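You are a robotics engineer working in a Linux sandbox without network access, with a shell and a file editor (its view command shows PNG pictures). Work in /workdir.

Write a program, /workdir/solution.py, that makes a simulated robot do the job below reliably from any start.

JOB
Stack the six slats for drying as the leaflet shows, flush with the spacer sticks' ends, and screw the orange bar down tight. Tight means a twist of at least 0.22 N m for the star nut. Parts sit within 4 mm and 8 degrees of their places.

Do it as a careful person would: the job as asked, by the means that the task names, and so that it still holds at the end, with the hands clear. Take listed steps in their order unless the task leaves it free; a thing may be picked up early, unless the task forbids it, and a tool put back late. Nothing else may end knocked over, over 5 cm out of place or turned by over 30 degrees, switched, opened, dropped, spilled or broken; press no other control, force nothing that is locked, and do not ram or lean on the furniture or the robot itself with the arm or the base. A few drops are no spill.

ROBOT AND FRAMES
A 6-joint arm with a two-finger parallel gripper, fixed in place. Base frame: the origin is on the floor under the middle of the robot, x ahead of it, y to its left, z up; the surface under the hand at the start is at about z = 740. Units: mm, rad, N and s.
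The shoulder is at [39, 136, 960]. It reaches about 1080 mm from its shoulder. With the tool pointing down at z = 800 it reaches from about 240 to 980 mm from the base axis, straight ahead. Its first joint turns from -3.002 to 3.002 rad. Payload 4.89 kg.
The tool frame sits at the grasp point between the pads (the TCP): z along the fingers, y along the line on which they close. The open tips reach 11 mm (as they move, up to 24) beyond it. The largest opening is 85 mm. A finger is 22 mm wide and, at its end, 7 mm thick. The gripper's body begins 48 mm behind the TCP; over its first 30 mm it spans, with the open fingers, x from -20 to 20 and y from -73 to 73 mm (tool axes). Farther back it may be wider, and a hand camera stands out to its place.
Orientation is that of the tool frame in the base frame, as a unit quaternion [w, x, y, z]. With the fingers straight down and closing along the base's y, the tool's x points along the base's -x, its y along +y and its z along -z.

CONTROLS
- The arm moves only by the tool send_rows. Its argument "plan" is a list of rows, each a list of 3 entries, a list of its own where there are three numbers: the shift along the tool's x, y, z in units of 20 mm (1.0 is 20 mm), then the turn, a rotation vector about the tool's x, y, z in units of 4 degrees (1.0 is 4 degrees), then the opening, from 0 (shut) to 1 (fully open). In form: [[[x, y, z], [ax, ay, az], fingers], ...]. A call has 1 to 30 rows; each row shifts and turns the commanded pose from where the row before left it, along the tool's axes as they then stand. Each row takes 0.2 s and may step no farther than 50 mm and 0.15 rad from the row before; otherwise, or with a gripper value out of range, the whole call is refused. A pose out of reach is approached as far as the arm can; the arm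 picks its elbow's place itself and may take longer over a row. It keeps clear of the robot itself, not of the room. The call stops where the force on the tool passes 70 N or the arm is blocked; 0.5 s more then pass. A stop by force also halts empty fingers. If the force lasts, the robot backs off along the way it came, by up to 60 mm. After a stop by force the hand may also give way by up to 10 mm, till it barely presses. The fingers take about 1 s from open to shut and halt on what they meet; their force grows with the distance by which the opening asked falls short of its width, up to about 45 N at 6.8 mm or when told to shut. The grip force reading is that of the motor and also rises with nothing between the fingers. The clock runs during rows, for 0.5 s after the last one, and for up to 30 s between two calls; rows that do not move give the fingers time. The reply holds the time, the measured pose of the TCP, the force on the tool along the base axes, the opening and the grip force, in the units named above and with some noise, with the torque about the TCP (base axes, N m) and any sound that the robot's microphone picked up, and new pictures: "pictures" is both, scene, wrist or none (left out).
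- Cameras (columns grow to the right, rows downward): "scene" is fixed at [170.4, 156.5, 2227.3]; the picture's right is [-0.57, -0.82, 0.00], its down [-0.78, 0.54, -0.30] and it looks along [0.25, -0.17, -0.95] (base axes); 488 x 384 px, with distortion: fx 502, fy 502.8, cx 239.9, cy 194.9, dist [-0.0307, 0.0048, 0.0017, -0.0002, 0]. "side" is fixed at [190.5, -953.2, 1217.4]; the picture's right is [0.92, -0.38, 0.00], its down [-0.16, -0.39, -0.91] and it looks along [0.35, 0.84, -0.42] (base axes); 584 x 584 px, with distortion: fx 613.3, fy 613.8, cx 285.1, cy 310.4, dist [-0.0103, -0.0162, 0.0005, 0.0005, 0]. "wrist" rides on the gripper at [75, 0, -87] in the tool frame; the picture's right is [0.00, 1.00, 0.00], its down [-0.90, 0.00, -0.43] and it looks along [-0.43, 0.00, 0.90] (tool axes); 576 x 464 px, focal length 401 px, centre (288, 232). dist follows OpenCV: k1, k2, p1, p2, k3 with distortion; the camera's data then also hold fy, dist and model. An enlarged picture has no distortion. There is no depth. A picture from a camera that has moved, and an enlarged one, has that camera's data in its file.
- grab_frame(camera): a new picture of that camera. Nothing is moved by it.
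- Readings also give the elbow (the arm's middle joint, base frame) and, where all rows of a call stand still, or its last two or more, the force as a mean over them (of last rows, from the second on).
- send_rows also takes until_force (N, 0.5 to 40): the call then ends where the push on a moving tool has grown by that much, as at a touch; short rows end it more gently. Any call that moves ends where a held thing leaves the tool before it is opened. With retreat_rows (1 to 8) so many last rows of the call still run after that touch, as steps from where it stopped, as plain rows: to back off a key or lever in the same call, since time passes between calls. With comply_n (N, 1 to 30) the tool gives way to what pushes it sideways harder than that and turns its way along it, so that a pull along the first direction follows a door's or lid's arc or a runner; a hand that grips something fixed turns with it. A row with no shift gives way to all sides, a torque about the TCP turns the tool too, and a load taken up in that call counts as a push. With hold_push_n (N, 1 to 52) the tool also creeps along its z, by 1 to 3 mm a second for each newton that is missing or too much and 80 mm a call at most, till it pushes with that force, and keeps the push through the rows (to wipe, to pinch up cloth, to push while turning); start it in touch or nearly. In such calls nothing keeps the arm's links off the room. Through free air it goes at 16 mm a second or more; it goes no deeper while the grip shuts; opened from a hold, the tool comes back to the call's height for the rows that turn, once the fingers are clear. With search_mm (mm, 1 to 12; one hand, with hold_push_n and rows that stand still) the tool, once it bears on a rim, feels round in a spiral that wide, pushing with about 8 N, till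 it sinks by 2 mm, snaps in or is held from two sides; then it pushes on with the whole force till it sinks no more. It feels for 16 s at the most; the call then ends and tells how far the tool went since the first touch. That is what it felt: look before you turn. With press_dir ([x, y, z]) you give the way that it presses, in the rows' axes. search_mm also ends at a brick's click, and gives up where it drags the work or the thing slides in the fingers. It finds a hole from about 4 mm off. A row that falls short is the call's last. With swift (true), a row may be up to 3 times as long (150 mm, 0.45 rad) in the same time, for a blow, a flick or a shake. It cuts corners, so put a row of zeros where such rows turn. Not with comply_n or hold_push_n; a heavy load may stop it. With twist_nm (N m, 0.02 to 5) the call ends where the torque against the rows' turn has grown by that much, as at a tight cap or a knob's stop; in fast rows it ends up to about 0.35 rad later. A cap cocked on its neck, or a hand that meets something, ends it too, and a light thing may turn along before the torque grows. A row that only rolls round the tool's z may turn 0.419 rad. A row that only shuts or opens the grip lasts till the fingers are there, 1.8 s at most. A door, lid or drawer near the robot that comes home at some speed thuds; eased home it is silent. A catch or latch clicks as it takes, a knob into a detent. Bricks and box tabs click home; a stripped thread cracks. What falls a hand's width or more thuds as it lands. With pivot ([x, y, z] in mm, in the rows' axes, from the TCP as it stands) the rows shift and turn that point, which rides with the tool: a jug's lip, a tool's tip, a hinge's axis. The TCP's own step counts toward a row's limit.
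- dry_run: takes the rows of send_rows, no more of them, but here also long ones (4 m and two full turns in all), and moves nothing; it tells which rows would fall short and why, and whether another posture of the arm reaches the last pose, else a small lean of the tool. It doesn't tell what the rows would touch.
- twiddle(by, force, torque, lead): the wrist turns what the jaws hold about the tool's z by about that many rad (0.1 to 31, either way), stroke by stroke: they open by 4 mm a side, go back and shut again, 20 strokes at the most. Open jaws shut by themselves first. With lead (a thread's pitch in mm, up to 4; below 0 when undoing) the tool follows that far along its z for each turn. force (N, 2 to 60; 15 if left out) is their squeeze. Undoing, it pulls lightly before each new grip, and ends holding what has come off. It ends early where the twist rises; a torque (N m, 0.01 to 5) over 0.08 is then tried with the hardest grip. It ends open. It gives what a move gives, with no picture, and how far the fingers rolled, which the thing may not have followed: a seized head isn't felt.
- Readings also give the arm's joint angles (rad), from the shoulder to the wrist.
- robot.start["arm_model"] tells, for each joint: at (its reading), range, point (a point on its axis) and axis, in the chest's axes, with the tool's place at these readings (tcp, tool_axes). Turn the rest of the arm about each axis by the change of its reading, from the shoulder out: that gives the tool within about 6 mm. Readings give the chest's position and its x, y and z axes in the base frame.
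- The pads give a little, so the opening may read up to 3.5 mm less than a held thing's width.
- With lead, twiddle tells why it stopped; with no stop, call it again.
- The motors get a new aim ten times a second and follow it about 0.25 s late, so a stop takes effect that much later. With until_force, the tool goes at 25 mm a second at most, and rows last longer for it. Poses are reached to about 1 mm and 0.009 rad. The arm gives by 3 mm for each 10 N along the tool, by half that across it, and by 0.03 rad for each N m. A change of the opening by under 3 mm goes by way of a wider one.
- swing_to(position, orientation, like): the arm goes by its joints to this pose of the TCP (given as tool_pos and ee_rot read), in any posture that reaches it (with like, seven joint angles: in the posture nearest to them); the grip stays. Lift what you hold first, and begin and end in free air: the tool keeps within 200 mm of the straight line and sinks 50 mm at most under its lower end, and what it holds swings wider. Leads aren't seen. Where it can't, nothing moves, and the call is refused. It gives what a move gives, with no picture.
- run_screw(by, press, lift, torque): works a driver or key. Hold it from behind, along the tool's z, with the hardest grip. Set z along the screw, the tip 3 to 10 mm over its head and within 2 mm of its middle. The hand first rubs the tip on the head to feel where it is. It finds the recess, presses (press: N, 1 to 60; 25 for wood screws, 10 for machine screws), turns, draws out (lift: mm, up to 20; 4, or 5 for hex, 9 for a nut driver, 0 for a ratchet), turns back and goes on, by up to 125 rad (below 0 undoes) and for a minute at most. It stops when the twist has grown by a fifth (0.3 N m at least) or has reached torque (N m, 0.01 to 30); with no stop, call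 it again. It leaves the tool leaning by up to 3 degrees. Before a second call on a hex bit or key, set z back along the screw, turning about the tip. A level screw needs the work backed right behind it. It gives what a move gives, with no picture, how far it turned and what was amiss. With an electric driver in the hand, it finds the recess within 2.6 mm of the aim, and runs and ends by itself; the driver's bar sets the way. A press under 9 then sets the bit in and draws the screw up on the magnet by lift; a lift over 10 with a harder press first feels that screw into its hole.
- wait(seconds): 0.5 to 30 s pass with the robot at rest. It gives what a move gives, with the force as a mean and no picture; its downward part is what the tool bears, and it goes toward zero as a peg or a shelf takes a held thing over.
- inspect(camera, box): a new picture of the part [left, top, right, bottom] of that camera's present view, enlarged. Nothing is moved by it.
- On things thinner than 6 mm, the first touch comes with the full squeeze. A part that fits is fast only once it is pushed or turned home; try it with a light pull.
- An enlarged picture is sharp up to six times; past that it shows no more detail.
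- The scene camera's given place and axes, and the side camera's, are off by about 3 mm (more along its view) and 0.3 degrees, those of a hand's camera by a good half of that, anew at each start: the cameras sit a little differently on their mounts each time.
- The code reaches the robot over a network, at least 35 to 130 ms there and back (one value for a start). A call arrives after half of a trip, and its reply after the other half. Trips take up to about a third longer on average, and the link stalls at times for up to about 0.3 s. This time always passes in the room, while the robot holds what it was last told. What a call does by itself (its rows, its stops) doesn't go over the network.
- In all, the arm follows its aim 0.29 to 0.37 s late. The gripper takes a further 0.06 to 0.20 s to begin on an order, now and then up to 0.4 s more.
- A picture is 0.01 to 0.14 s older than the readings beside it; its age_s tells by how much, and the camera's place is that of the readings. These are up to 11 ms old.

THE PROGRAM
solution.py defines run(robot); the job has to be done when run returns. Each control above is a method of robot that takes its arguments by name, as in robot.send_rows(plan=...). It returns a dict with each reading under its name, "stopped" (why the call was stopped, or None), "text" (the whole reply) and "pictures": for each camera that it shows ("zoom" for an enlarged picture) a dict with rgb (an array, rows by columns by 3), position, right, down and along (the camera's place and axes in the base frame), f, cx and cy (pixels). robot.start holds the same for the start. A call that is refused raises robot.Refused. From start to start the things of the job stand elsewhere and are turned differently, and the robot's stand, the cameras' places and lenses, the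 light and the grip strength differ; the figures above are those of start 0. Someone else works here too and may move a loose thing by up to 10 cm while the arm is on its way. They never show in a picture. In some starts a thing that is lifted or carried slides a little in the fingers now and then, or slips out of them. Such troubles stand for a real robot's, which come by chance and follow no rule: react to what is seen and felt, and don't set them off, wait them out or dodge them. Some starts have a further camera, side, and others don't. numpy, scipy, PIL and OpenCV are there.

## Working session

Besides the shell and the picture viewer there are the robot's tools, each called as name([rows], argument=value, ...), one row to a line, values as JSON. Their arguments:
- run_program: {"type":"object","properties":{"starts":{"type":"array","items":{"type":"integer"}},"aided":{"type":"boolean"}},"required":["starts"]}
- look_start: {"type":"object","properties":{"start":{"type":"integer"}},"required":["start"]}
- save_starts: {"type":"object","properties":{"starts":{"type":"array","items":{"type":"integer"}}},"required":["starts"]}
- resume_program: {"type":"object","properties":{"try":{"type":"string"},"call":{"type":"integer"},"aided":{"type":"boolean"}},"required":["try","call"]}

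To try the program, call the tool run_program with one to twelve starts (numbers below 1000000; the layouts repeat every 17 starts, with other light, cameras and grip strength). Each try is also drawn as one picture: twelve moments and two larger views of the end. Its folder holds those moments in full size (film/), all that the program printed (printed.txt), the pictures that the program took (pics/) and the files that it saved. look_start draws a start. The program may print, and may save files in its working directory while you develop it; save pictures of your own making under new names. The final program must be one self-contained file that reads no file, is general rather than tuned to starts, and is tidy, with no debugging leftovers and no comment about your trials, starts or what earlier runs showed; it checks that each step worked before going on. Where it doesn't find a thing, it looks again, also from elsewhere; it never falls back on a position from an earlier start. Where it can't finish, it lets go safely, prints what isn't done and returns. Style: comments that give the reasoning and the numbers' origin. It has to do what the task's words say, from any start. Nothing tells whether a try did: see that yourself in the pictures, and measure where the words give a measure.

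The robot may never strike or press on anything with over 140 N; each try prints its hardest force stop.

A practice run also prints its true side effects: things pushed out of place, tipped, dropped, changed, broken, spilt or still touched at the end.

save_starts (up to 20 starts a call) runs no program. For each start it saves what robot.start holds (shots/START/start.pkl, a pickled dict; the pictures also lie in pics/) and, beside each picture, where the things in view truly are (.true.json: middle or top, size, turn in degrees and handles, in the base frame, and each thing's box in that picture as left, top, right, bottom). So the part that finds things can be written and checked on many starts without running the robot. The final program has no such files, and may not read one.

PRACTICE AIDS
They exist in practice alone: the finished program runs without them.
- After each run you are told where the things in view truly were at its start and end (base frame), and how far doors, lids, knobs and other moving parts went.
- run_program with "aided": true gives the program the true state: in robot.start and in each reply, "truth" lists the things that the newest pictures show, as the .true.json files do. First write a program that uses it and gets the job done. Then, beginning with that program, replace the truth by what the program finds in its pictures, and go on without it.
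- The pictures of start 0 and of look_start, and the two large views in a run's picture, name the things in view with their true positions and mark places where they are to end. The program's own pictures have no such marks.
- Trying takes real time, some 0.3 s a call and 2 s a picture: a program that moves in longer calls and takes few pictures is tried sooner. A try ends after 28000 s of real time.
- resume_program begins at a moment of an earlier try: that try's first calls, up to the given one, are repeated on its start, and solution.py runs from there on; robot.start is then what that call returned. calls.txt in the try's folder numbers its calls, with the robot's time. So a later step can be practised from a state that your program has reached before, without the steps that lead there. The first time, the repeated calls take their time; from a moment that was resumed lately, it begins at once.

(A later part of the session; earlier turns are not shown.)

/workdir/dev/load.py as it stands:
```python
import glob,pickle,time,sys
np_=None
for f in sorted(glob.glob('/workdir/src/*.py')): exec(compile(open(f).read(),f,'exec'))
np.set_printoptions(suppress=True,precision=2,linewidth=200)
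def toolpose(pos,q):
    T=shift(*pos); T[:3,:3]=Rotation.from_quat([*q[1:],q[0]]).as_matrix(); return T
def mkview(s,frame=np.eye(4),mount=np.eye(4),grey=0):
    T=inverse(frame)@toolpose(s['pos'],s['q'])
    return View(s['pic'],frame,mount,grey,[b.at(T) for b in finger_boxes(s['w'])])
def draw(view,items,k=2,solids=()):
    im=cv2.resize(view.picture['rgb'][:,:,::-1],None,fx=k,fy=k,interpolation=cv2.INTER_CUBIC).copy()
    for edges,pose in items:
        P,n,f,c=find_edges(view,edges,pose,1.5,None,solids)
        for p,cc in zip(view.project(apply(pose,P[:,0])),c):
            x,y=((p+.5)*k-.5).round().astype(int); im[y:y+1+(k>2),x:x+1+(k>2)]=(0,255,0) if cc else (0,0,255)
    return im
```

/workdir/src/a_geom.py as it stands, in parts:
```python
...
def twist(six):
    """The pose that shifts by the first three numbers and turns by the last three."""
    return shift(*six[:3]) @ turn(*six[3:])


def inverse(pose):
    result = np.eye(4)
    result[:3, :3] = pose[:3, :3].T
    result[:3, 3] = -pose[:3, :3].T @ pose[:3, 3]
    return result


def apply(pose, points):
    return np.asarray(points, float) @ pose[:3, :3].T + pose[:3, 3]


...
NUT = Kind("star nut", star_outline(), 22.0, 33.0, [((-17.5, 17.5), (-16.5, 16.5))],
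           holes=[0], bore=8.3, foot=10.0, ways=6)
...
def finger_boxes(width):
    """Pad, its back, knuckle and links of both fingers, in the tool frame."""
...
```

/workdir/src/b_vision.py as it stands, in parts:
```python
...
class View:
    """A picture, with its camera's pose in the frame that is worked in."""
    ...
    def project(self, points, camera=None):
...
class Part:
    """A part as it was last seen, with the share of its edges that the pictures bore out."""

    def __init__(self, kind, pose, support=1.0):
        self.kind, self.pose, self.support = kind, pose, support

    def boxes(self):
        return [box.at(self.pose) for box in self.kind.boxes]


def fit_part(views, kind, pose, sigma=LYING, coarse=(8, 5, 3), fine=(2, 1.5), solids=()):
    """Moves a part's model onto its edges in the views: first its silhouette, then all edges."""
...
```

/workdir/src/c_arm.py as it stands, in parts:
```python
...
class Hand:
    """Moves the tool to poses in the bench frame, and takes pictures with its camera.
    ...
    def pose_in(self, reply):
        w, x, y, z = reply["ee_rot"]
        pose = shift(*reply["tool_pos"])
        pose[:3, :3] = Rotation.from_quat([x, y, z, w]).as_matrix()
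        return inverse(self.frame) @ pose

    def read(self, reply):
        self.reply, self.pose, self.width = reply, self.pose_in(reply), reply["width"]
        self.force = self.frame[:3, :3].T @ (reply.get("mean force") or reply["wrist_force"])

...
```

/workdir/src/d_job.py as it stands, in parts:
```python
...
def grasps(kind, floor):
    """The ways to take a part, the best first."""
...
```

```bash
cd /workdir && cat runs/011_start4/log.txt; cut -c1-190 runs/011_start9/log.txt; python3 - <<'E'
import pickle,numpy as np
for s in (4,):
  for n,k,r in pickle.load(open(f'/workdir/runs/011_start{s}/rec.pkl','rb'))[-4:]:
    print(s,n,len(k.get('plan',[])),r.get('tool_pos'),r.get('ee_rot'),r.get('joint angles'),r.get('wrist_force'))
  print(r['text'])
E
```

```text
[26] SETBACK in prepare the arm fell short of its aim call 14 (84.6,-194.6,1061.2|[ 127.6 -126.7    0.7])
[26] END
[44] frame (649.6,-85.8,0.0|[ -0.   -0.  -90.1]) mount (-1.0,0.7,-1.7|[-0.   0.1  0.1]) grey -0.05
[44] loose slat(412,-68,740;0.86) slat(-167,-102,740;0.88) slat(-282,-131,740;0.87) slat(-404,-58,740;0.84) slat(224,-131,740;0.83) slat(297,-105,740;0.79) bar(2,-167,740;0.95) stick(-279,54
[69] TOOK slat (411.8,-68.9,740.0|[ 0.   0.  77.9]) cost -5 plain True w 50.1 F 39.1 call 33
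[74]   held (-0.0,-0.2,-26.9|[ 0.   0.  -0.1]) sup 0.90 truth-est [ 1.1 -0.3 -0.9] yaw -0.3 tilt 1 call 35
[92]     feel True (-3.8,40.7,767.4|[ 0.4 -0.1 -0.1]) err [16.2  0.5] F [ 0.6  0.1 -0.9]
[98]     feel True (-1.6,40.3,764.7|[-0.  -0.2 -0.1]) err [-0.6  0.4] F [ 0.2 -0.4  0.8]
[99]   let go (-1.6,40.3,764.7|[-0.  -0.2 -0.1])
[102]   seen (-0.8,40.4,764.0|[ 0.  -0.  -0.1]) sup 0.78 truth-est [-0.1 -0.  -0.5] yaw 0.2 tilt 0 call 51
[115] TOOK slat (-167.7,-102.5,740.0|[-0.   0.  94.1]) cost -5 plain True w 50.1 F 39.1 call 58
[121]   held (-0.2,0.4,-24.9|[-0.1  1.   0.2]) sup 0.81 truth-est [ 0.7 -0.5  1.9] yaw -0.4 tilt 0 call 60
[136]     feel True (-3.4,-39.4,767.8|[ 0.1  0.2 -0. ]) err [16.7  0.6] F [ 0.8 -0.4 -1. ]
[142]     feel True (-0.9,-40.6,763.4|[-0.   0.3  0.2]) err [-0.2 -0.6] F [-0.4 -0.1 -1.2]
[144]   let go (-0.9,-40.6,763.4|[-0.   0.3  0.2])
[147]   seen (-0.9,40.2,764.0|[ 0.  -0.  -0.1]) sup 0.71 truth-est [ 0.1  0.1 -0.5] yaw 0.2 tilt 0 call 73
[147]   seen (-0.0,-41.4,764.0|[ 0.   0.  -0.3]) sup 0.86 truth-est [-0.7  0.7 -0.5] yaw 0.4 tilt 0 call 73
[165] TOOK spacer stick (-279.6,53.9,740.0|[ 0.  -0.  -2.5]) cost -5 plain True w 21.8 F 39.9 call 86
[170]   held (-29.6,-0.2,-29.2|[0.  0.6 0.1]) sup 0.97 truth-est [ 0.3  0.5 -0.9] yaw 0.3 tilt 0 call 88
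[179]     feel False (-84.7,-1.3,857.2|[ 0.  -0.  90.3]) err [ 0.2 -1.3] F [ 0.   0.2 -0.3]
[182]     feel False (-85.8,0.1,847.6|[ 0.   0.2 89.9]) err [-0.6  0.2] F [-0.  -0.4 -0.5]
[185]     feel True (-85.1,0.0,840.2|[ 0.   0.2 89.9]) err [0.1 0.1] F [ 0.4 -1.1  0.7]
[187]   held (-29.4,-0.4,-29.0|[ 0.3  0.3 -0.1]) sup 0.79 truth-est [ 0.1  1.1 -1.2] yaw 0.4 tilt 1 call 98
[192]     feel True (-84.2,0.1,840.5|[ 0.4  0.  90. ]) err [0. 0.] F [-0.2 -0.3  0. ]
[194]   held (-29.4,-0.2,-28.9|[0.4 0.4 0. ]) sup 0.74 truth-est [-0.3  1.2 -0.5] yaw -0.0 tilt 1 call 105
[199]     feel True (-84.3,0.3,840.6|[-0.2 -0.  90. ]) err [ 0.2 -0.5] F [-1.  -0.4 -0.2]
[201]   held (-27.9,0.2,-28.8|[ 0.5 -0.1 -0. ]) sup 0.74 truth-est [-0.2 -0.8 -1. ] yaw 0.2 tilt 1 call 112
[208]     feel False (-85.4,0.8,832.7|[ 0.4  0.1 89.9]) err [ 0.3 -0.1] F [-0.2 -0.1 -0.4]
[211]     feel False (-85.8,0.4,824.0|[-0.3 -0.2 89.9]) err [-0.4 -0.4] F [-0.1  0.  -0.2]
[214]     feel False (-85.8,0.6,815.5|[-0.3 -0.2 89.9]) err [-0.4 -0.2] F [ 0.1 -0.1 -0.4]
[217]     feel False (-86.0,1.0,805.9|[ 0.4  0.1 89.9]) err [-0.3  0.1] F [ 0.1 -0.2 -0.4]
[220]     feel False (-85.5,0.2,797.3|[-0.1  0.1 89.9]) err [-0.  -0.5] F [ 0.2  0.1 -0.5]
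[224]     feel False (-85.9,1.0,788.0|[-0.2  0.2 89.9]) err [-0.4  0.3] F [ 0.3  0.  -0.1]
[225]     feel False (-86.1,1.0,785.8|[-0.2  0.2 89.9]) err [-0.6  0.3] F [ 0.1  0.2 -0.1]
[227]   let go (-86.1,1.0,785.8|[-0.2  0.2 89.9])
[230]   seen (-85.8,-1.5,779.0|[ 0.  -0.  89.8]) sup 0.52 truth-est [ 0.1  2.7 -0. ] yaw 0.3 tilt 0 call 126
[249] TOOK spacer stick (143.2,88.1,740.0|[  0.   -0.  162.1]) cost -5 plain True w 22.0 F 39.7 call 139
[255]   held (-30.4,-0.2,-26.3|[  0.2  -0.1 179.9]) sup 0.99 truth-est [-0.6  0.8 -0.4] yaw 0.5 tilt 0 call 141
[264]     feel False (85.5,-1.0,856.8|[  0.1   0.4 -89.9]) err [ 0.6 -1.2] F [-0.   0.2 -0.5]
[267]     feel False (84.6,0.2,848.0|[  0.    0.3 -89.9]) err [-0.3  0.1] F [ 0.5 -1.8 -0.3]
[270]     feel True (85.8,-1.3,840.1|[ -0.1  -0.2 -90.5]) err [ 1.  -0.7] F [-1.4  1.1  2. ]
[272]   held (-29.3,-0.2,-26.4|[  0.9  -0.1 179.9]) sup 0.74 truth-est [-0.3  0.5 -0.8] yaw 0.5 tilt 0 call 151
[277]     feel True (85.6,-0.1,840.3|[ -0.    0.1 -90. ]) err [-0.3  0.3] F [-0.6 -0.6  0.9]
[279]   held (-29.4,-0.2,-26.2|[  1.   -0.  179.9]) sup 0.74 truth-est [-0.4  0.2 -0.8] yaw 0.2 tilt 1 call 158
[284]     feel True (85.8,0.7,840.2|[  0.2  -0.1 -89.8]) err [0.  0.4] F [-0.5 -1.  -0.2]
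[286]   held (-30.0,0.0,-26.4|[  0.9   0.  179.9]) sup 0.74 truth-est [-0.4  0.8 -0.8] yaw -0.1 tilt 1 call 165
[291]     feel True (84.7,0.6,840.2|[ -0.4   0.2 -90.4]) err [0.4 0.3] F [0.5 1.3 0.7]
[293]   held (-29.9,-0.1,-26.4|[  0.5  -0.1 179.9]) sup 0.74 truth-est [ 0.2  0.9 -0.7] yaw -0.1 tilt 1 call 172
[299]     feel True (83.6,0.2,839.9|[ -0.1  -0.  -90.3]) err [-0.4  0.7] F [-0.7 -0.1 -0.7]
[300]   held (-30.1,-0.1,-26.2|[  0.5  -0.1 179.9]) sup 0.84 truth-est [-0.4  0.5 -0.3] yaw 0.4 tilt 1 call 179
[306]     feel True (83.9,-1.4,838.3|[ -0.    0.1 -89.7]) err [-0.8 -0.2] F [-0.2  1.2  0.1]
[308]   held (-29.3,-0.1,-26.4|[  1.1  -0.1 179.9]) sup 0.79 truth-est [ 0.1 -0.  -0. ] yaw -0.1 tilt 1 call 186
[313]     feel True (85.6,-0.6,840.0|[ -0.2  -0.1 -90.5]) err [0.3 0.8] F [-2.   3.4 -0.9]
[314]   held (-29.2,0.0,-26.3|[  1.2  -0.1 179.9]) sup 0.79 truth-est [-0.3  0.1 -0.9] yaw 0.5 tilt 1 call 193
[320]     feel True (85.4,-0.5,840.2|[ -0.    0.1 -90.3]) err [-0.3 -0.1] F [-0.8  4.   0. ]
[322]   held (-28.7,0.0,-26.4|[  2.   -0.1 179.8]) sup 0.74 truth-est [-0.3 -0.5 -0.4] yaw 0.4 tilt 1 call 200
[327]     feel True (85.6,0.1,842.3|[ -0.2  -0.1 -89.9]) err [ 0.  -0.1] F [-1.7  3.8 -0.4]
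[328]   held (-27.1,-0.1,-26.7|[  1.4  -0.5 180. ]) sup 0.74 truth-est [-0.4 -2.1 -0.6] yaw 0.0 tilt 2 call 207
[334]     feel True (85.3,1.8,844.3|[  0.2  -0.2 -89.8]) err [0.4 1.5] F [ 0.1  2.1 -0.7]
[336]   held (-29.2,-0.0,-26.4|[  1.4  -0.6 179.9]) sup 0.89 truth-est [ 0.1 -0.1 -0.6] yaw -0.1 tilt 1 call 214
[341]     feel False (83.6,-0.5,837.1|[ -0.1  -0.  -90.3]) err [-0.4  0.1] F [ 0.1  0.1 -0.4]
[344]     feel True (84.5,-0.2,828.5|[ -0.1  -0.  -90.3]) err [0.5 0.4] F [-0.2  3.   0.8]
[346]   held (-28.1,-0.1,-26.2|[ -0.5  -0.9 180. ]) sup 0.74 truth-est [-0.5 -1.3 -0.8] yaw 0.4 tilt 1 call 220
[352]     feel True (85.3,0.8,829.3|[  0.3   0.2 -90.1]) err [0.2 1.1] F [ 0.8  4.6 -2.2]
[354]   held (-27.9,-0.0,-25.6|[ -2.2  -1.  179.9]) sup 0.84 truth-est [-0.  -0.9 -1.5] yaw 0.3 tilt 1 call 227
[360]     feel False (84.3,0.7,823.5|[  0.1  -0.1 -90. ]) err [-0.4  0.4] F [0.4 9.7 2.6]
[362]     feel True (84.1,0.8,819.9|[  0.3   0.1 -89.8]) err [-0.8 -0.6] F [ 0.8  0.7 -1.4]
[363]   held (-30.5,0.1,-25.9|[ -0.2  -1.  180. ]) sup 0.89 truth-est [ 0.5  1.1 -0.5] yaw 0.0 tilt 1 call 234
[368]     feel True (85.2,-0.2,820.9|[ -0.1  -0.  -90.4]) err [-0.2 -1.5] F [-2.5 -3.6  0.9]
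[370]   held (-30.6,-0.1,-25.8|[ -0.2  -0.9 180. ]) sup 0.84 truth-est [-0.2  1.7 -1.1] yaw 0.5 tilt 1 call 241
[375]     feel True (85.4,-0.1,822.4|[ -0.2  -0.3 -89.9]) err [ 0.1 -2.1] F [-0.7 -0.9  0. ]
[377]   held (-29.0,0.1,-26.2|[  1.6  -0.7 179.9]) sup 0.74 truth-est [ 0.4 -0.1 -0.5] yaw -0.0 tilt 1 call 248
[383]     feel True (84.3,1.5,819.2|[ -0.3  -0.2 -90.5]) err [ 0.4 -0.4] F [-0.5 -6.8 -0.1]
[384]   held (-27.0,-0.1,-26.6|[  -3.5    0.7 -179.9]) sup 0.79 truth-est [-0.1 -2.   0.1] yaw 0.2 tilt 2 call 255
[391]     feel True (84.0,2.5,813.6|[  0.3  -0.  -90. ]) err [0.1 1.1] F [ 0.4  0.1 -0.3]
[393]   held (-28.3,0.3,-26.6|[  2.1  -0.6 179.9]) sup 0.84 truth-est [ 0.7 -0.5 -0.5] yaw 0.2 tilt 3 call 262
[397]     feel False (84.0,0.8,805.9|[ -0.2  -0.1 -90.1]) err [-0.2  0.4] F [ 0.3  0.3 -0.2]
[400]     feel False (84.1,0.9,797.5|[ -0.2  -0.1 -90.1]) err [-0.1  0.5] F [-0.2 -0.1 -0.2]
[403]     feel False (84.4,0.8,788.5|[ -0.2  -0.1 -90.1]) err [0.2 0.4] F [ 0.1  0.1 -0.3]
[406]     feel True (84.7,1.0,780.3|[ -0.5  -0.4 -90.1]) err [0.5 0.7] F [0.5 1.3 3. ]
[408]   let go (84.7,1.0,780.3|[ -0.5  -0.4 -90.1])
[411]   seen (-86.0,-0.3,779.0|[ 0.  -0.  89.8]) sup 0.94 truth-est [ 0.2  1.5 -0. ] yaw 0.3 tilt 0 call 270
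[411]   seen (84.9,-2.3,779.0|[  0.   -0.  -90.1]) sup 0.61 truth-est [0.4 2.8 0. ] yaw 0.2 tilt 0 call 270
[424] TOOK slat (-282.2,-132.1,740.0|[-0.  0. 91.]) cost -5 plain True w 49.9 F 39.4 call 277
[430]   held (0.0,0.1,-23.6|[-0.  -0.  -0.2]) sup 0.87 truth-est [ 0.4 -0.6 -0.9] yaw 0.0 tilt 0 call 279
[445]     feel True (-3.9,39.6,796.9|[-0.3 -0.2 -0. ]) err [16.  -0.3] F [ 1.1  0.4 -1.1]
[449]     feel True (-1.7,40.1,793.4|[ 0.1 -0.1  0.1]) err [-0.4  0.1] F [-0.2  0.8 -1.1]
[450]   let go (-1.7,40.1,793.4|[ 0.1 -0.1  0.1])
[453]   seen (-0.1,39.5,793.0|[0.  0.  0.1]) sup 0.79 truth-est [-0.7  0.8 -0.5] yaw 0.0 tilt 0 call 292
[468] TOOK slat (-404.8,-58.3,740.0|[-0.   0.  80.2]) cost -5 plain True w 50.1 F 39.7 call 301
[473]   held (0.0,0.0,-23.4|[-0.   1.1 -0.3]) sup 0.86 truth-est [ 0.5  0.2 -1. ] yaw 0.4 tilt 0 call 303
[488]     feel True (-3.4,-40.0,796.3|[ 0.1 -0.3  0.1]) err [16.5 -0. ] F [ 0.6  0.4 -0.6]
[494]     feel True (-0.7,-40.8,794.3|[-0.   0.3  0.1]) err [ 0.2 -0.8] F [-0.6  0.3 -0.1]
[495]   let go (-0.7,-40.8,794.3|[-0.   0.3  0.1])
[498]   seen (-0.2,39.3,793.0|[0.  0.  0.1]) sup 0.77 truth-est [-0.6  1.  -0.5] yaw 0.0 tilt 0 call 318
[498]   seen (0.9,-41.5,793.0|[0.  0.  0.2]) sup 0.83 truth-est [-0.6  0.8 -0.5] yaw -0.1 tilt 0 call 318
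[517] TOOK spacer stick (291.4,96.4,740.0|[0.  0.  3.3]) cost -5 plain True w 22.2 F 40.4 call 331
[522]   held (-30.2,-0.3,-26.6|[0.  0.3 0. ]) sup 0.97 truth-est [-0.2  0.8 -1. ] yaw -0.2 tilt 0 call 333
[531]     feel False (-84.3,-0.1,857.2|[-0.1  0.2 89.7]) err [0.9 0. ] F [-1.6 -0.1 -0.3]
[534]     feel False (-85.8,-0.6,849.1|[-0.2  0.1 90.3]) err [-0.6 -0.4] F [-0.2  0.  -0.1]
[538]     feel False (-85.0,-0.5,839.0|[-0.2  0.1 90.3]) err [ 0.2 -0.3] F [-0.1 -0.1 -0.4]
[541]     feel False (-84.8,0.1,829.9|[ 0.3 -0.  89.8]) err [0.7 0.1] F [-0.1 -0.9 -0.5]
[544]     feel False (-84.9,-0.2,820.6|[-0.2  0.1 90.3]) err [0.3 0.3] F [ 0.1  0.1 -0.2]
[547]     feel False (-85.0,-0.3,811.3|[-0.2  0.1 90.3]) err [0.2 0.2] F [-0.3 -0.  -0.2]
[549]     feel True (-85.1,-0.2,808.9|[-0.4  0.2 89.8]) err [0.3 0.4] F [ 0.3 -0.7  2. ]
[550]   let go (-85.1,-0.2,808.9|[-0.4  0.2 89.8])
[554]   seen (-85.5,-2.4,808.0|[ 0.  -0.  89.6]) sup 0.59 truth-est [-0.3  3.6  0. ] yaw 0.5 tilt 0 call 348
[569] TOOK spacer stick (-367.8,162.6,740.0|[ 0.  -0.  94.2]) cost -5 plain True w 21.9 F 39.7 call 358
[575]   held (-29.1,-0.3,-25.5|[ 0.1  0.6 -0.1]) sup 0.96 truth-est [-0.6  1.4 -0.4] yaw 0.2 tilt 0 call 360
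[584]     feel False (85.7,-0.9,857.9|[-0.3  0.1 90.4]) err [ 0.4 -0.8] F [-0.3 -0.2 -0.3]
[587]     feel False (85.3,-0.2,848.0|[-0.3  0.1 89.9]) err [ 0.2 -0.1] F [ 0.   0.  -0.1]
[590]     feel False (85.0,-0.2,839.5|[ 0.1  0.  89.9]) err [ 0.  -0.3] F [ 0.2 -0.  -0.2]
[594]     feel False (85.4,-0.0,830.4|[ 0.1  0.  89.9]) err [ 0.4 -0.1] F [-0.1 -0.5 -0.1]
[597]     feel False (85.7,0.3,821.0|[ 0.1  0.  89.9]) err [0.7 0.2] F [-0.1 -0.5 -0.6]
[599]     feel True (84.8,0.0,815.8|[-0.1  0.2 89.8]) err [-0.1  0.1] F [-0.1 -0.4 -0.7]
[601]   held (-28.3,-0.3,-27.2|[ 0.1 -0.9  0.1]) sup 0.84 truth-est [-0.6  1.   1.3] yaw 0.1 tilt 1 call 373
[608]     feel False (85.7,-0.8,808.7|[-0.2  0.1 89.9]) err [-0.2 -0.7] F [-2.4  1.6  0.9]
[609]     feel True (85.7,-0.5,808.1|[-0.2 -0.1 90. ]) err [ 0.4 -0.9] F [-0.9  0.5  0.4]
[611]   let go (85.7,-0.5,808.1|[-0.2 -0.1 90. ])
[614]   seen (-85.0,-2.4,808.0|[ 0.  -0.  89.6]) sup 0.68 truth-est [-0.8  3.6  0. ] yaw 0.5 tilt 0 call 382
[614]   seen (85.9,-0.5,808.0|[ 0. -0. 89.]) sup 0.99 truth-est [-0.6  1.1  0. ] yaw 0.1 tilt 0 call 382
[628] TOOK slat (224.2,-131.9,740.0|[-0.  -0.  91.6]) cost -5 plain True w 50.2 F 39.2 call 390
[633]   held (0.0,-0.2,-23.5|[ 0.  -0.3  0. ]) sup 0.85 truth-est [0.2 0.3 0.1] yaw 0.1 tilt 0 call 392
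[647]     feel True (-3.7,40.8,826.5|[-0.  -0.5 -0. ]) err [16.1  0.8] F [ 0.2 -0.8 -1.9]
[653]     feel True (-1.1,39.7,822.4|[-0.2 -0.2  0. ]) err [ 0.1 -0.2] F [-0.6 -0.5 -0.2]
[654]   let go (-1.1,39.7,822.4|[-0.2 -0.2  0. ])
[658]   seen (0.1,39.3,822.0|[ 0.   0.  -0.2]) sup 0.75 truth-est [-1.   1.  -0.5] yaw 0.3 tilt 0 call 407
[676] TOOK slat (297.0,-105.2,740.0|[ 0. -0. 91.]) cost -5 plain True w 49.8 F 39.3 call 420
[682]   held (0.0,0.1,-23.4|[-0.  -0.1 -0.2]) sup 0.90 truth-est [ 0.2  0.1 -0.7] yaw 0.3 tilt 0 call 422
[693]     feel True (-3.7,-40.4,826.4|[ 0.2 -0.2 -0.2]) err [16.2 -0.4] F [ 0.8 -0.1 -0.8]
[698]     feel True (-0.5,-40.0,822.2|[ 0.1 -0.1 -0.2]) err [ 0.5 -0. ] F [ 0.1 -0.1 -0.7]
[700]   let go (-0.5,-40.0,822.2|[ 0.1 -0.1 -0.2])
[702]   seen (0.3,39.4,822.0|[0. 0. 0.]) sup 0.86 truth-est [-1.1  0.9 -0.5] yaw 0.1 tilt 0 call 434
[702]   seen (0.0,-40.7,822.0|[-0.  -0.  -0.2]) sup 0.82 truth-est [ 0.3  1.1 -0.5] yaw 0.3 tilt 0 call 434
[723] TOOK press bar (1.9,-166.4,740.0|[  0.   -0.  174.9]) cost -5 plain True w 28.1 F 39.7 call 446
[731]   held (18.4,-0.0,-26.3|[ 0.1  0.2 -0.2]) sup 0.96 truth-est [0.7 0.  1.1] yaw 0.3 tilt 0 call 449
[740]     feel False (0.1,-0.7,857.6|[-0.   0.1 -0.1]) err [ 0.2 -0.7] F [-0.1  0.5 -3. ]
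[743]     feel False (0.1,-0.2,848.3|[-0.   0.1 -0.2]) err [ 0.2 -0.2] F [ 0.1  0.1 -3.2]
[746]     feel False (-0.6,-0.4,839.6|[-0.   0.1 -0.1]) err [-0.5 -0.4] F [ 0.3  0.5 -3.5]
[748]     feel True (-0.1,0.2,836.4|[-0.   0.2  0.3]) err [-0.   0.1] F [-0.6 -0.2 -2.6]
[750]   let go (-0.1,0.2,836.4|[-0.   0.2  0.3])
[753]   seen (0.2,-0.3,837.0|[-0.  -0.   0.3]) sup 0.98 truth-est [ 0.   0.6 -0. ] yaw -0.2 tilt 0 call 461
[767] TOOK star nut (-160.8,112.1,740.0|[ 0.   0.  37.5]) cost -5 plain True w 32.6 F 39.7 call 470
[772]   held (-1.1,-0.4,-30.1|[-0.9  2.5 59.6]) sup 0.80 truth-est [ 0.5  0.7 -0.2] yaw 0.6 tilt 0 call 472
[779]     feel True (-84.5,0.7,864.3|[ -0.2   0.1 120.1]) err [0.5 0.8] F [ 0.5 -0.4 -0.1]
[781]   held (-1.8,-0.9,-30.2|[-0.8  3.  59.2]) sup 0.82 truth-est [ 0.1  1.1 -0.6] yaw 0.4 tilt 2 call 480
[786]     feel True (-84.3,0.2,864.1|[  0.1  -0.  120.2]) err [-0.2  0.2] F [-0.4  0.2  0.7]
[788]   held (-1.9,-0.6,-29.8|[-0.5  3.1 59.1]) sup 0.80 truth-est [ 0.6  1.2 -0.2] yaw 1.1 tilt 3 call 486
[793]     feel True (-84.1,0.5,864.0|[  0.3   0.2 119.5]) err [ 0.6 -0.3] F [-0.2  0.1  0.2]
[794]   held (-2.1,-0.9,-29.4|[-0.5  3.4 59. ]) sup 0.77 truth-est [ 0.5  2.2 -0.7] yaw 0.6 tilt 3 call 493
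[797]     feel True (-85.9,0.2,864.9|[ -0.2   0.  120.1]) err [-0.5 -0.5] F [-0.1  0.1  0.1]
[799]   held (-2.0,-0.6,-29.4|[ 0.   3.3 59. ]) sup 0.82 truth-est [ 0.2  1.7 -0.7] yaw 1.0 tilt 3 call 497
[804]     feel True (-85.9,1.2,864.8|[ -0.1  -0.3 120.1]) err [-0.1  1.1] F [-0.2  1.1  0.3]
[806]   held (-2.5,-0.8,-29.5|[-0.1  3.5 59. ]) sup 0.81 truth-est [ 0.2  1.3 -0.6] yaw 1.0 tilt 4 call 504
[811]     feel True (-85.1,-0.9,864.6|[ -0.    0.2 120.1]) err [ 0.4 -0.1] F [ 0.2 -0.4  1.1]
[813]   held (-2.3,-0.7,-29.4|[ 0.2  3.5 59. ]) sup 0.81 truth-est [ 0.4  2.2 -1.5] yaw 1.0 tilt 3 call 511
[818]     feel True (-84.2,-0.5,864.5|[  0.1   0.2 120.1]) err [0.4 0.3] F [-0.2 -0.1 -0.1]
[820]   held (-2.4,-0.8,-29.1|[ 0.3  3.6 59.1]) sup 0.81 truth-est [ 0.5  1.8 -0.5] yaw 0.9 tilt 4 call 518
[822]     feel True (-83.3,-0.0,865.1|[ -0.1  -0.2 120.2]) err [-0.2 -0.1] F [0.7 0.4 0.6]
[824]   held (-2.1,-0.4,-29.1|[ 0.8  3.5 59.2]) sup 0.82 truth-est [ 0.8  2.1 -0.8] yaw 0.8 tilt 4 call 522
[827]     feel True (-84.5,0.9,865.4|[ -0.1   0.3 119.9]) err [-0.7 -0.2] F [ 0.1 -0.3  0.9]
[829]   held (-2.4,-0.7,-29.1|[ 0.7  3.5 59.2]) sup 0.81 truth-est [ 0.6  1.8 -1.1] yaw 0.2 tilt 3 call 527
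[834]     feel True (-84.5,1.5,865.3|[ -0.5  -0.1 119.9]) err [ 0.3 -0.2] F [-0.5  0.4  0.2]
[836]   held (-2.6,-0.6,-29.4|[ 0.6  3.5 59.1]) sup 0.77 truth-est [ 1.2  1.9 -0.8] yaw 0.4 tilt 4 call 534
[842]     feel True (-85.6,0.9,864.8|[  0.   -0.1 120.1]) err [ 0.7 -0.4] F [-0.   0.3  0.9]
[843]   held (-2.4,-0.2,-28.9|[ 0.6  3.4 59.2]) sup 0.80 truth-est [ 1.1  2.1 -1.3] yaw 0.9 tilt 4 call 541
[848]     feel True (-87.4,0.2,865.3|[ -0.    0.1 120.3]) err [-0.6  0.2] F [ 0.8 -0.6  0.3]
[850]   held (-2.7,-0.8,-28.8|[ 0.6  3.7 59.2]) sup 0.84 truth-est [ 0.5  2.1 -0.8] yaw 0.9 tilt 3 call 548
[855]     feel True (-86.7,-1.1,865.5|[ -0.1   0.3 120.1]) err [-0.4  0.3] F [ 0.1 -1.3 -0.9]
[857]   held (-2.7,-0.3,-29.3|[ 0.5  3.6 59.2]) sup 0.80 truth-est [ 1.1  2.  -0.7] yaw 1.0 tilt 4 call 555
[863]     feel True (-85.8,-1.7,864.2|[  0.4  -0.1 119.7]) err [-0.7 -0. ] F [ 0.4 -0.7  0. ]
[864]   held (-2.5,-0.5,-29.1|[ 0.8  3.6 59.3]) sup 0.79 truth-est [ 0.9  2.  -1.5] yaw 0.4 tilt 4 call 562
[869]     feel True (-83.2,-1.9,865.0|[  0.2   0.1 120.2]) err [ 0.7 -0.6] F [-0.2 -0.4  0.7]
[871]   held (-2.6,-0.3,-29.1|[ 0.9  3.2 59.4]) sup 0.82 truth-est [ 0.8  1.4 -0.5] yaw 0.8 tilt 4 call 569
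[875]     feel True (-82.4,-0.1,865.1|[  0.    0.1 119.8]) err [-0.3 -0. ] F [ 0.  -0.1  0.8]
[877]   held (-2.8,-0.7,-29.0|[ 1.2  3.6 59.4]) sup 0.84 truth-est [ 0.3  2.5 -1.2] yaw 0.3 tilt 3 call 574
[882]     feel True (-82.9,2.3,865.4|[ -0.2   0.1 119.8]) err [-0.4  0.6] F [ 0.5 -0.5  0.4]
[884]   held (-2.7,-0.4,-29.1|[ 1.   3.6 59.3]) sup 0.82 truth-est [ 0.4  1.7 -1.1] yaw 0.4 tilt 4 call 581
[889]     feel True (-84.0,3.0,865.1|[ -0.   -0.3 119.8]) err [0.  0.1] F [ 0.5  0.2 -0.7]
[891]   held (-2.7,-0.5,-29.1|[ 0.7  3.6 59.4]) sup 0.80 truth-est [ 0.8  2.1 -1.2] yaw 0.9 tilt 4 call 588
[896]     feel True (-85.0,2.5,865.2|[  0.2  -0.  119.8]) err [ 1.  -0.4] F [-0.3 -0.9  0.3]
[898]   held (-2.5,-0.3,-29.3|[ 0.8  3.4 59.4]) sup 0.80 truth-est [ 1.2  1.4 -1.1] yaw 0.3 tilt 4 call 595
[903]     feel True (-87.9,1.5,864.9|[  0.3  -0.1 119.8]) err [-0.4 -0.4] F [-0.3 -0.7  0.8]
[905]   held (-2.6,-0.5,-29.2|[ 0.7  3.5 59.3]) sup 0.82 truth-est [ 1.2  2.  -0.7] yaw 0.4 tilt 4 call 602
[910]     feel True (-88.0,-0.0,865.0|[  0.2   0.1 120.2]) err [ 0.1 -0. ] F [-0.7  0.5 -0.7]
[911]   held (-2.5,-0.4,-29.2|[ 0.6  3.6 59.4]) sup 0.80 truth-est [ 1.2  2.1 -1. ] yaw 0.8 tilt 4 call 609
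[916]     feel True (-87.2,-1.5,864.4|[  0.1   0.  119.8]) err [0.3 0.2] F [ 0.1 -0.8  0.1]
[918]   held (-2.7,-0.5,-29.1|[ 0.7  3.4 59.4]) sup 0.80 truth-est [ 1.2  1.9 -1. ] yaw 0.3 tilt 4 call 616
[925]     feel False (-86.3,-2.3,858.2|[  0.2  -0.1 119.8]) err [-0.3  0.5] F [-0.4 -0.1  2.6]
[926]     feel True (-86.3,-2.3,858.3|[  0.2  -0.1 119.8]) err [-0.3  0.5] F [0.3 0.9 0.5]
[928]   let go (-86.3,-2.3,858.3|[  0.2  -0.1 119.8])
[932]   twiddle {'by': 31, 'force': 15, 'lead': 1.25, 'torque': 0.35} | fingers rolled: 17.977 885.3 49.0
[999]   twiddle {'by': 31, 'force': 15, 'lead': 1.25, 'torque': 0.35} | fingers rolled: 15.708 882.5 49.0
[1067]   twiddle {'by': 31, 'force': 15, 'lead': 1.25, 'torque': 0.35} | fingers rolled: 5.341 stopped: the twist at the wrist rose to the torque asked for 881.8 49.0
[1109]   seen (-85.0,0.0,849.0|[0. 0. 0.]) sup 0.00 truth-est [-0.8  0.2 -1. ] yaw 16.1 tilt 0 call 632
[1124] TOOK star nut (146.5,-82.8,740.0|[ 0.   0.  35.2]) cost -5 plain True w 32.7 F 39.7 call 642
[1129]   held (-1.0,-0.6,-30.8|[-0.6  2.5 59.5]) sup 0.82 truth-est [ 0.6  0.7 -0.3] yaw 0.6 tilt 0 call 644
[1137]     feel True (84.7,-0.3,863.3|[  0.2  -0.1 120.2]) err [-0.2 -0.4] F [ 0.  -0.3  0.3]
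[1138]   held (-1.5,-0.9,-30.3|[-0.5  3.1 59.2]) sup 0.86 truth-est [ 0.6  1.3 -0.6] yaw 1.2 tilt 3 call 652
[1143]     feel True (86.3,0.2,864.5|[  0.1  -0.3 120.3]) err [0.4 0. ] F [-0.3 -0.3 -0.3]
[1145]   held (-1.5,-0.8,-29.9|[-0.1  3.1 59. ]) sup 0.86 truth-est [ 0.1  1.4 -0.4] yaw 0.9 tilt 3 call 659
[1150]     feel True (84.9,1.2,864.8|[  0.1   0.1 120.2]) err [-0.5  0.5] F [ 0.5 -0.5  0.1]
[1152]   held (-1.6,-0.8,-30.1|[ 0.2  3.3 59. ]) sup 0.86 truth-est [ 0.5  1.7 -0.5] yaw 0.9 tilt 3 call 666
[1157]     feel True (84.0,0.8,864.8|[ -0.1   0.1 120.2]) err [-0.6  0.1] F [-0.1 -0.4 -0.7]
[1159]   held (-1.8,-0.7,-30.2|[ 0.2  3.2 59. ]) sup 0.84 truth-est [ 0.4  1.8 -0.4] yaw 0.9 tilt 3 call 673
[1164]     feel True (84.0,0.4,864.5|[ -0.1   0.  120.2]) err [-0.1  0.4] F [-0.4 -0.2 -0.7]
[1166]   held (-1.9,-0.8,-30.1|[ 0.1  3.3 59.1]) sup 0.84 truth-est [ 0.3  2.2 -0.3] yaw 0.9 tilt 3 call 680
[1171]     feel True (84.8,-1.2,864.0|[ -0.2   0.1 120.2]) err [ 0.2 -0.3] F [-0.7 -1.4  1.1]
[1173]   held (-1.9,-0.3,-30.2|[ 0.1  3.1 59.1]) sup 0.84 truth-est [ 0.8  1.8 -0.9] yaw 0.8 tilt 3 call 687
[1178]     feel True (85.4,-0.3,864.2|[ -0.   -0.2 119.8]) err [-0.1  0.3] F [-0.5 -0.9 -0.2]
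[1180]   held (-1.7,-0.3,-29.9|[ 0.3  3.4 59.2]) sup 0.86 truth-est [ 0.8  1.9 -0.7] yaw 1.2 tilt 3 call 694
[1185]     feel True (86.3,0.2,864.9|[ -0.1   0.1 119.9]) err [-0.5  0.3] F [-0.6 -0.3 -0.2]
[1187]   held (-1.9,-0.5,-29.7|[ 0.3  3.3 59.3]) sup 0.82 truth-est [ 0.8  1.6 -0.8] yaw 1.1 tilt 3 call 701
[1192]     feel True (86.9,1.2,864.9|[  0.    0.1 120. ]) err [ 0.7 -0.1] F [0.4 0.7 0.9]
[1194]   held (-2.1,-0.5,-30.0|[ 0.5  3.3 59.3]) sup 0.86 truth-est [ 0.2  1.4 -0.7] yaw 1.1 tilt 3 call 708
[1199]     feel True (84.0,2.1,864.9|[  0.6  -0.2 120. ]) err [-0.8  0.2] F [-0.2  0.7 -0.4]
[1201]   held (-2.0,-0.5,-30.3|[ 0.5  3.3 59.2]) sup 0.86 truth-est [-0.1  1.3 -0.6] yaw 1.2 tilt 4 call 715
[1206]     feel True (84.1,0.6,864.6|[ -0.6  -0.1 120. ]) err [ 0.1 -0.6] F [-0.   0.4  1. ]
[1208]   held (-1.9,-0.5,-30.0|[ 0.6  3.3 59.3]) sup 0.82 truth-est [ 0.3  1.9 -0.8] yaw 1.1 tilt 3 call 722
[1212]     feel True (82.4,-0.1,864.7|[  0.   -0.3 120. ]) err [-0.9 -0.2] F [-0.8 -0.   0.1]
[1214]   held (-1.8,-0.4,-29.7|[ 0.5  3.5 59.3]) sup 0.82 truth-est [ 0.8  1.7 -1.6] yaw 1.1 tilt 4 call 728
[1219]     feel False (84.0,-1.4,857.8|[  0.3   0.4 120. ]) err [ 0.5 -0. ] F [-0.1 -0.1  1.7]
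[1220]     feel True (84.1,-1.2,857.2|[ -0.2   0.6 120. ]) err [0.4 0.4] F [ 1.2  1.  -0.1]
[1222]   let go (84.1,-1.2,857.2|[ -0.2   0.6 120. ])
[1224]   twiddle {'by': 31, 'force': 15, 'lead': 1.25, 'torque': 0.35} | fingers rolled: 18.326 885.3 48.7
[1291]   twiddle {'by': 31, 'force': 15, 'lead': 1.25, 'torque': 0.35} | fingers rolled: 15.708 883.3 48.7
[1357]   twiddle {'by': 31, 'force': 15, 'lead': 1.25, 'torque': 0.35} | fingers rolled: 3.526 stopped: the twist at the wrist rose to the torque asked for 883.5 49.3
[1396]   seen (-85.0,0.0,849.0|[0. 0. 0.]) sup 0.00 truth-est [-0.8  0.2 -1. ] yaw 16.1 tilt 0 call 740
[1396]   seen (84.1,0.2,849.0|[  0.   0. -22.]) sup 0.94 truth-est [ 0.2  0.3 -1. ] yaw 0.1 tilt 0 call 740
[1396] END
4 send_rows 1 [851.4, 191.5, 1061.1] [0.002, -0.383, 0.924, 0.001] [0.072, 0.834, 0.0, 0.59, 1.428, 1.569, -0.716] [-0.2, 0.9, 0.8]
4 send_rows 8 [735.3, -24.0, 1059.5] [0.002, -0.384, 0.924, 0.001] [-0.237, 0.417, 0.0, 1.274, 1.695, 1.566, -1.023] [-0.6, 0.6, -0.6]
4 send_rows 1 [735.6, -23.5, 1059.5] [0.002, -0.384, 0.924, 0.001] [-0.236, 0.419, 0.0, 1.272, 1.693, 1.569, -1.021] [0.9, 0.0, 1.8]
4 send_rows 12 [476.3, 234.5, 1061.2] [-0.003, -0.387, 0.922, -0.003] [0.232, -0.054, 0.0, 1.833, 1.773, 1.578, -0.562] [-0.1, -0.7, -0.7]
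t: 25.5
tool_pos: [476.3, 234.5, 1061.2]
ee_rot: [-0.003, -0.387, 0.922, -0.003]
wrist_force: [-0.1, -0.7, -0.7]
ft_torque: [0.01, -0.06, 0.0]
width: 85.2
grasp_force: 0.0
joint angles: [0.232, -0.054, 0.0, 1.833, 1.773, 1.578, -0.562]
elbow: [38.6, 1.2, 1384.6]
joints allow a turn about the tool's z of: [3.491, -2.443]
chest position: [-0.0, 0.0, 960.0]
chest axes: [[1.0, 0.0001, 0.0001], [-0.0001, 1.0, 0.0], [-0.0001, 0.0, 1.0]]
```

View /workdir/runs/011_start9/film.png

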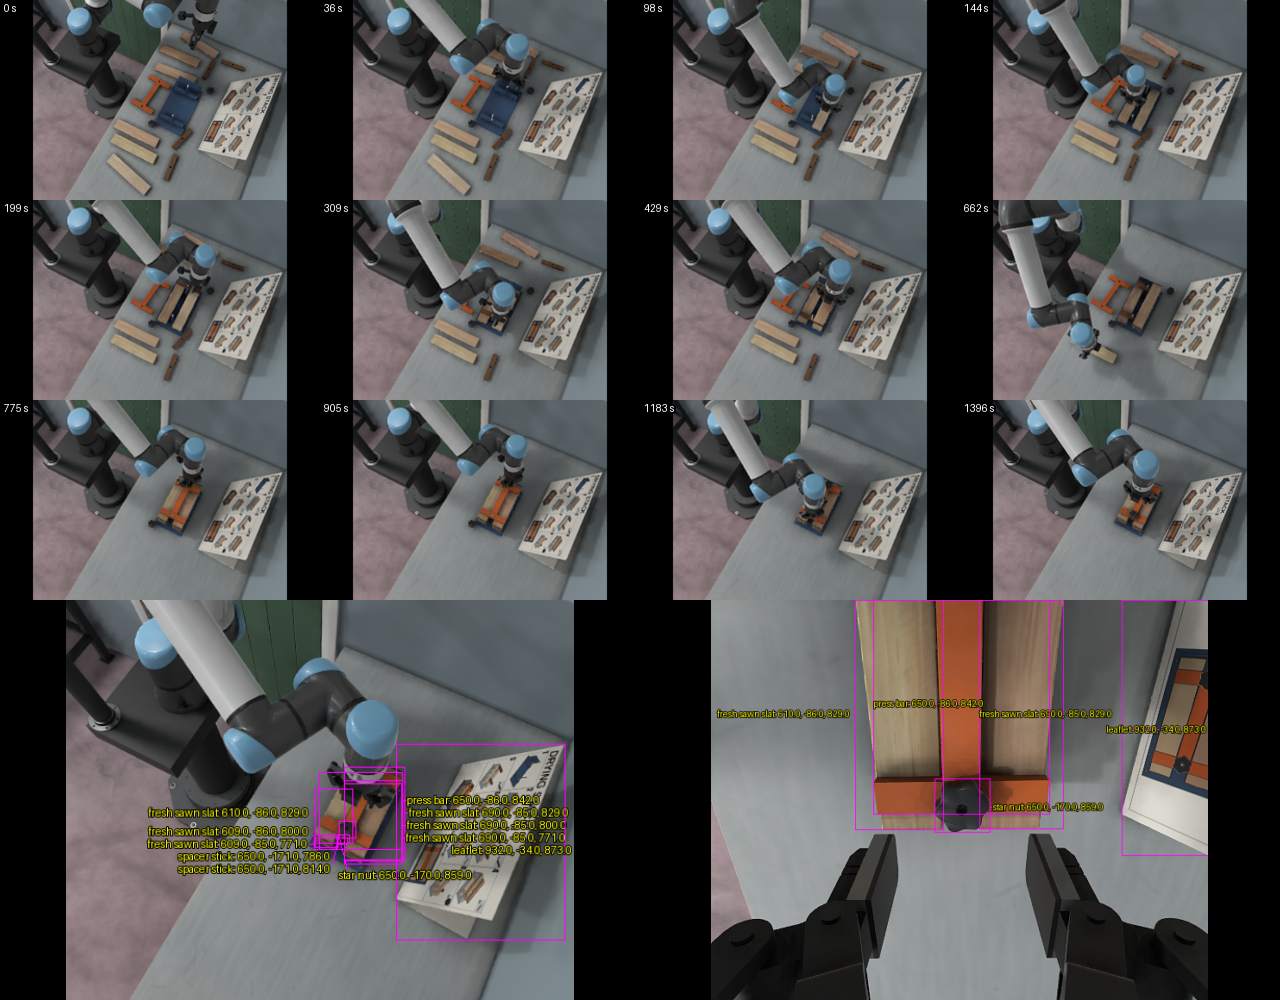

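```bash
cd /workdir && cat >> dev/load.py <<'E'
import re
def loadrun(name):
    rec=pickle.load(open(f'/workdir/runs/{name}/rec.pkl','rb'))
    l=[x for x in open(f'/workdir/runs/{name}/log.txt') if ' frame ' in x][0]
    n=[float(x) for x in re.findall(r'-?\d+\.\d*',l[l.index('frame'):])]
    class R: start=rec[0][2]
    h=Hand(R); h.frame=twist(np.r_[n[:3],np.radians(n[3:6])]); h.mount=twist(np.r_[n[6:9],np.radians(n[9:12])]); h.grey=n[12]
    return rec,h
def handview(h,r): return View(r['pictures']['wrist'],h.frame@h.pose_in(r),h.mount,h.grey,finger_boxes(r['width']))
def crop(im,c,w,hh):
    x=int(np.clip(c[0]-w/2,0,im.shape[1]-w)); y=int(np.clip(c[1]-hh/2,0,im.shape[0]-hh)); return im[y:y+hh,x:x+w]
E
cat > dev/t8.py <<'E'
exec(open('/workdir/dev/load.py').read())
rec,h=loadrun('011_start9'); ims=[]
for c in (472,644):
    v=handview(h,rec[c][2]); g=grasps(NUT,7.0)[0]
    p=fit_part([v],NUT,g.held,(5,.5,.02,1e-4,1e-4,.01),(),(8,5,3,2.5)); print(p.support,(inverse(g.held)@p.pose)[:3,3])
    ims.append(crop(draw(v,[(np.concatenate([NUT.edges,NUT.holes]),p.pose)],4),v.project(apply(p.pose,[0,0,15]))*4,700,600))
cv2.imwrite('/workdir/dev/a.png',np.hstack(ims))
E
python3 dev/t8.py
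```

```text
0.7619047619047619 [-0.41  0.25  0.  ]
0.8928571428571429 [-0.78  0.05 -0.  ]
```

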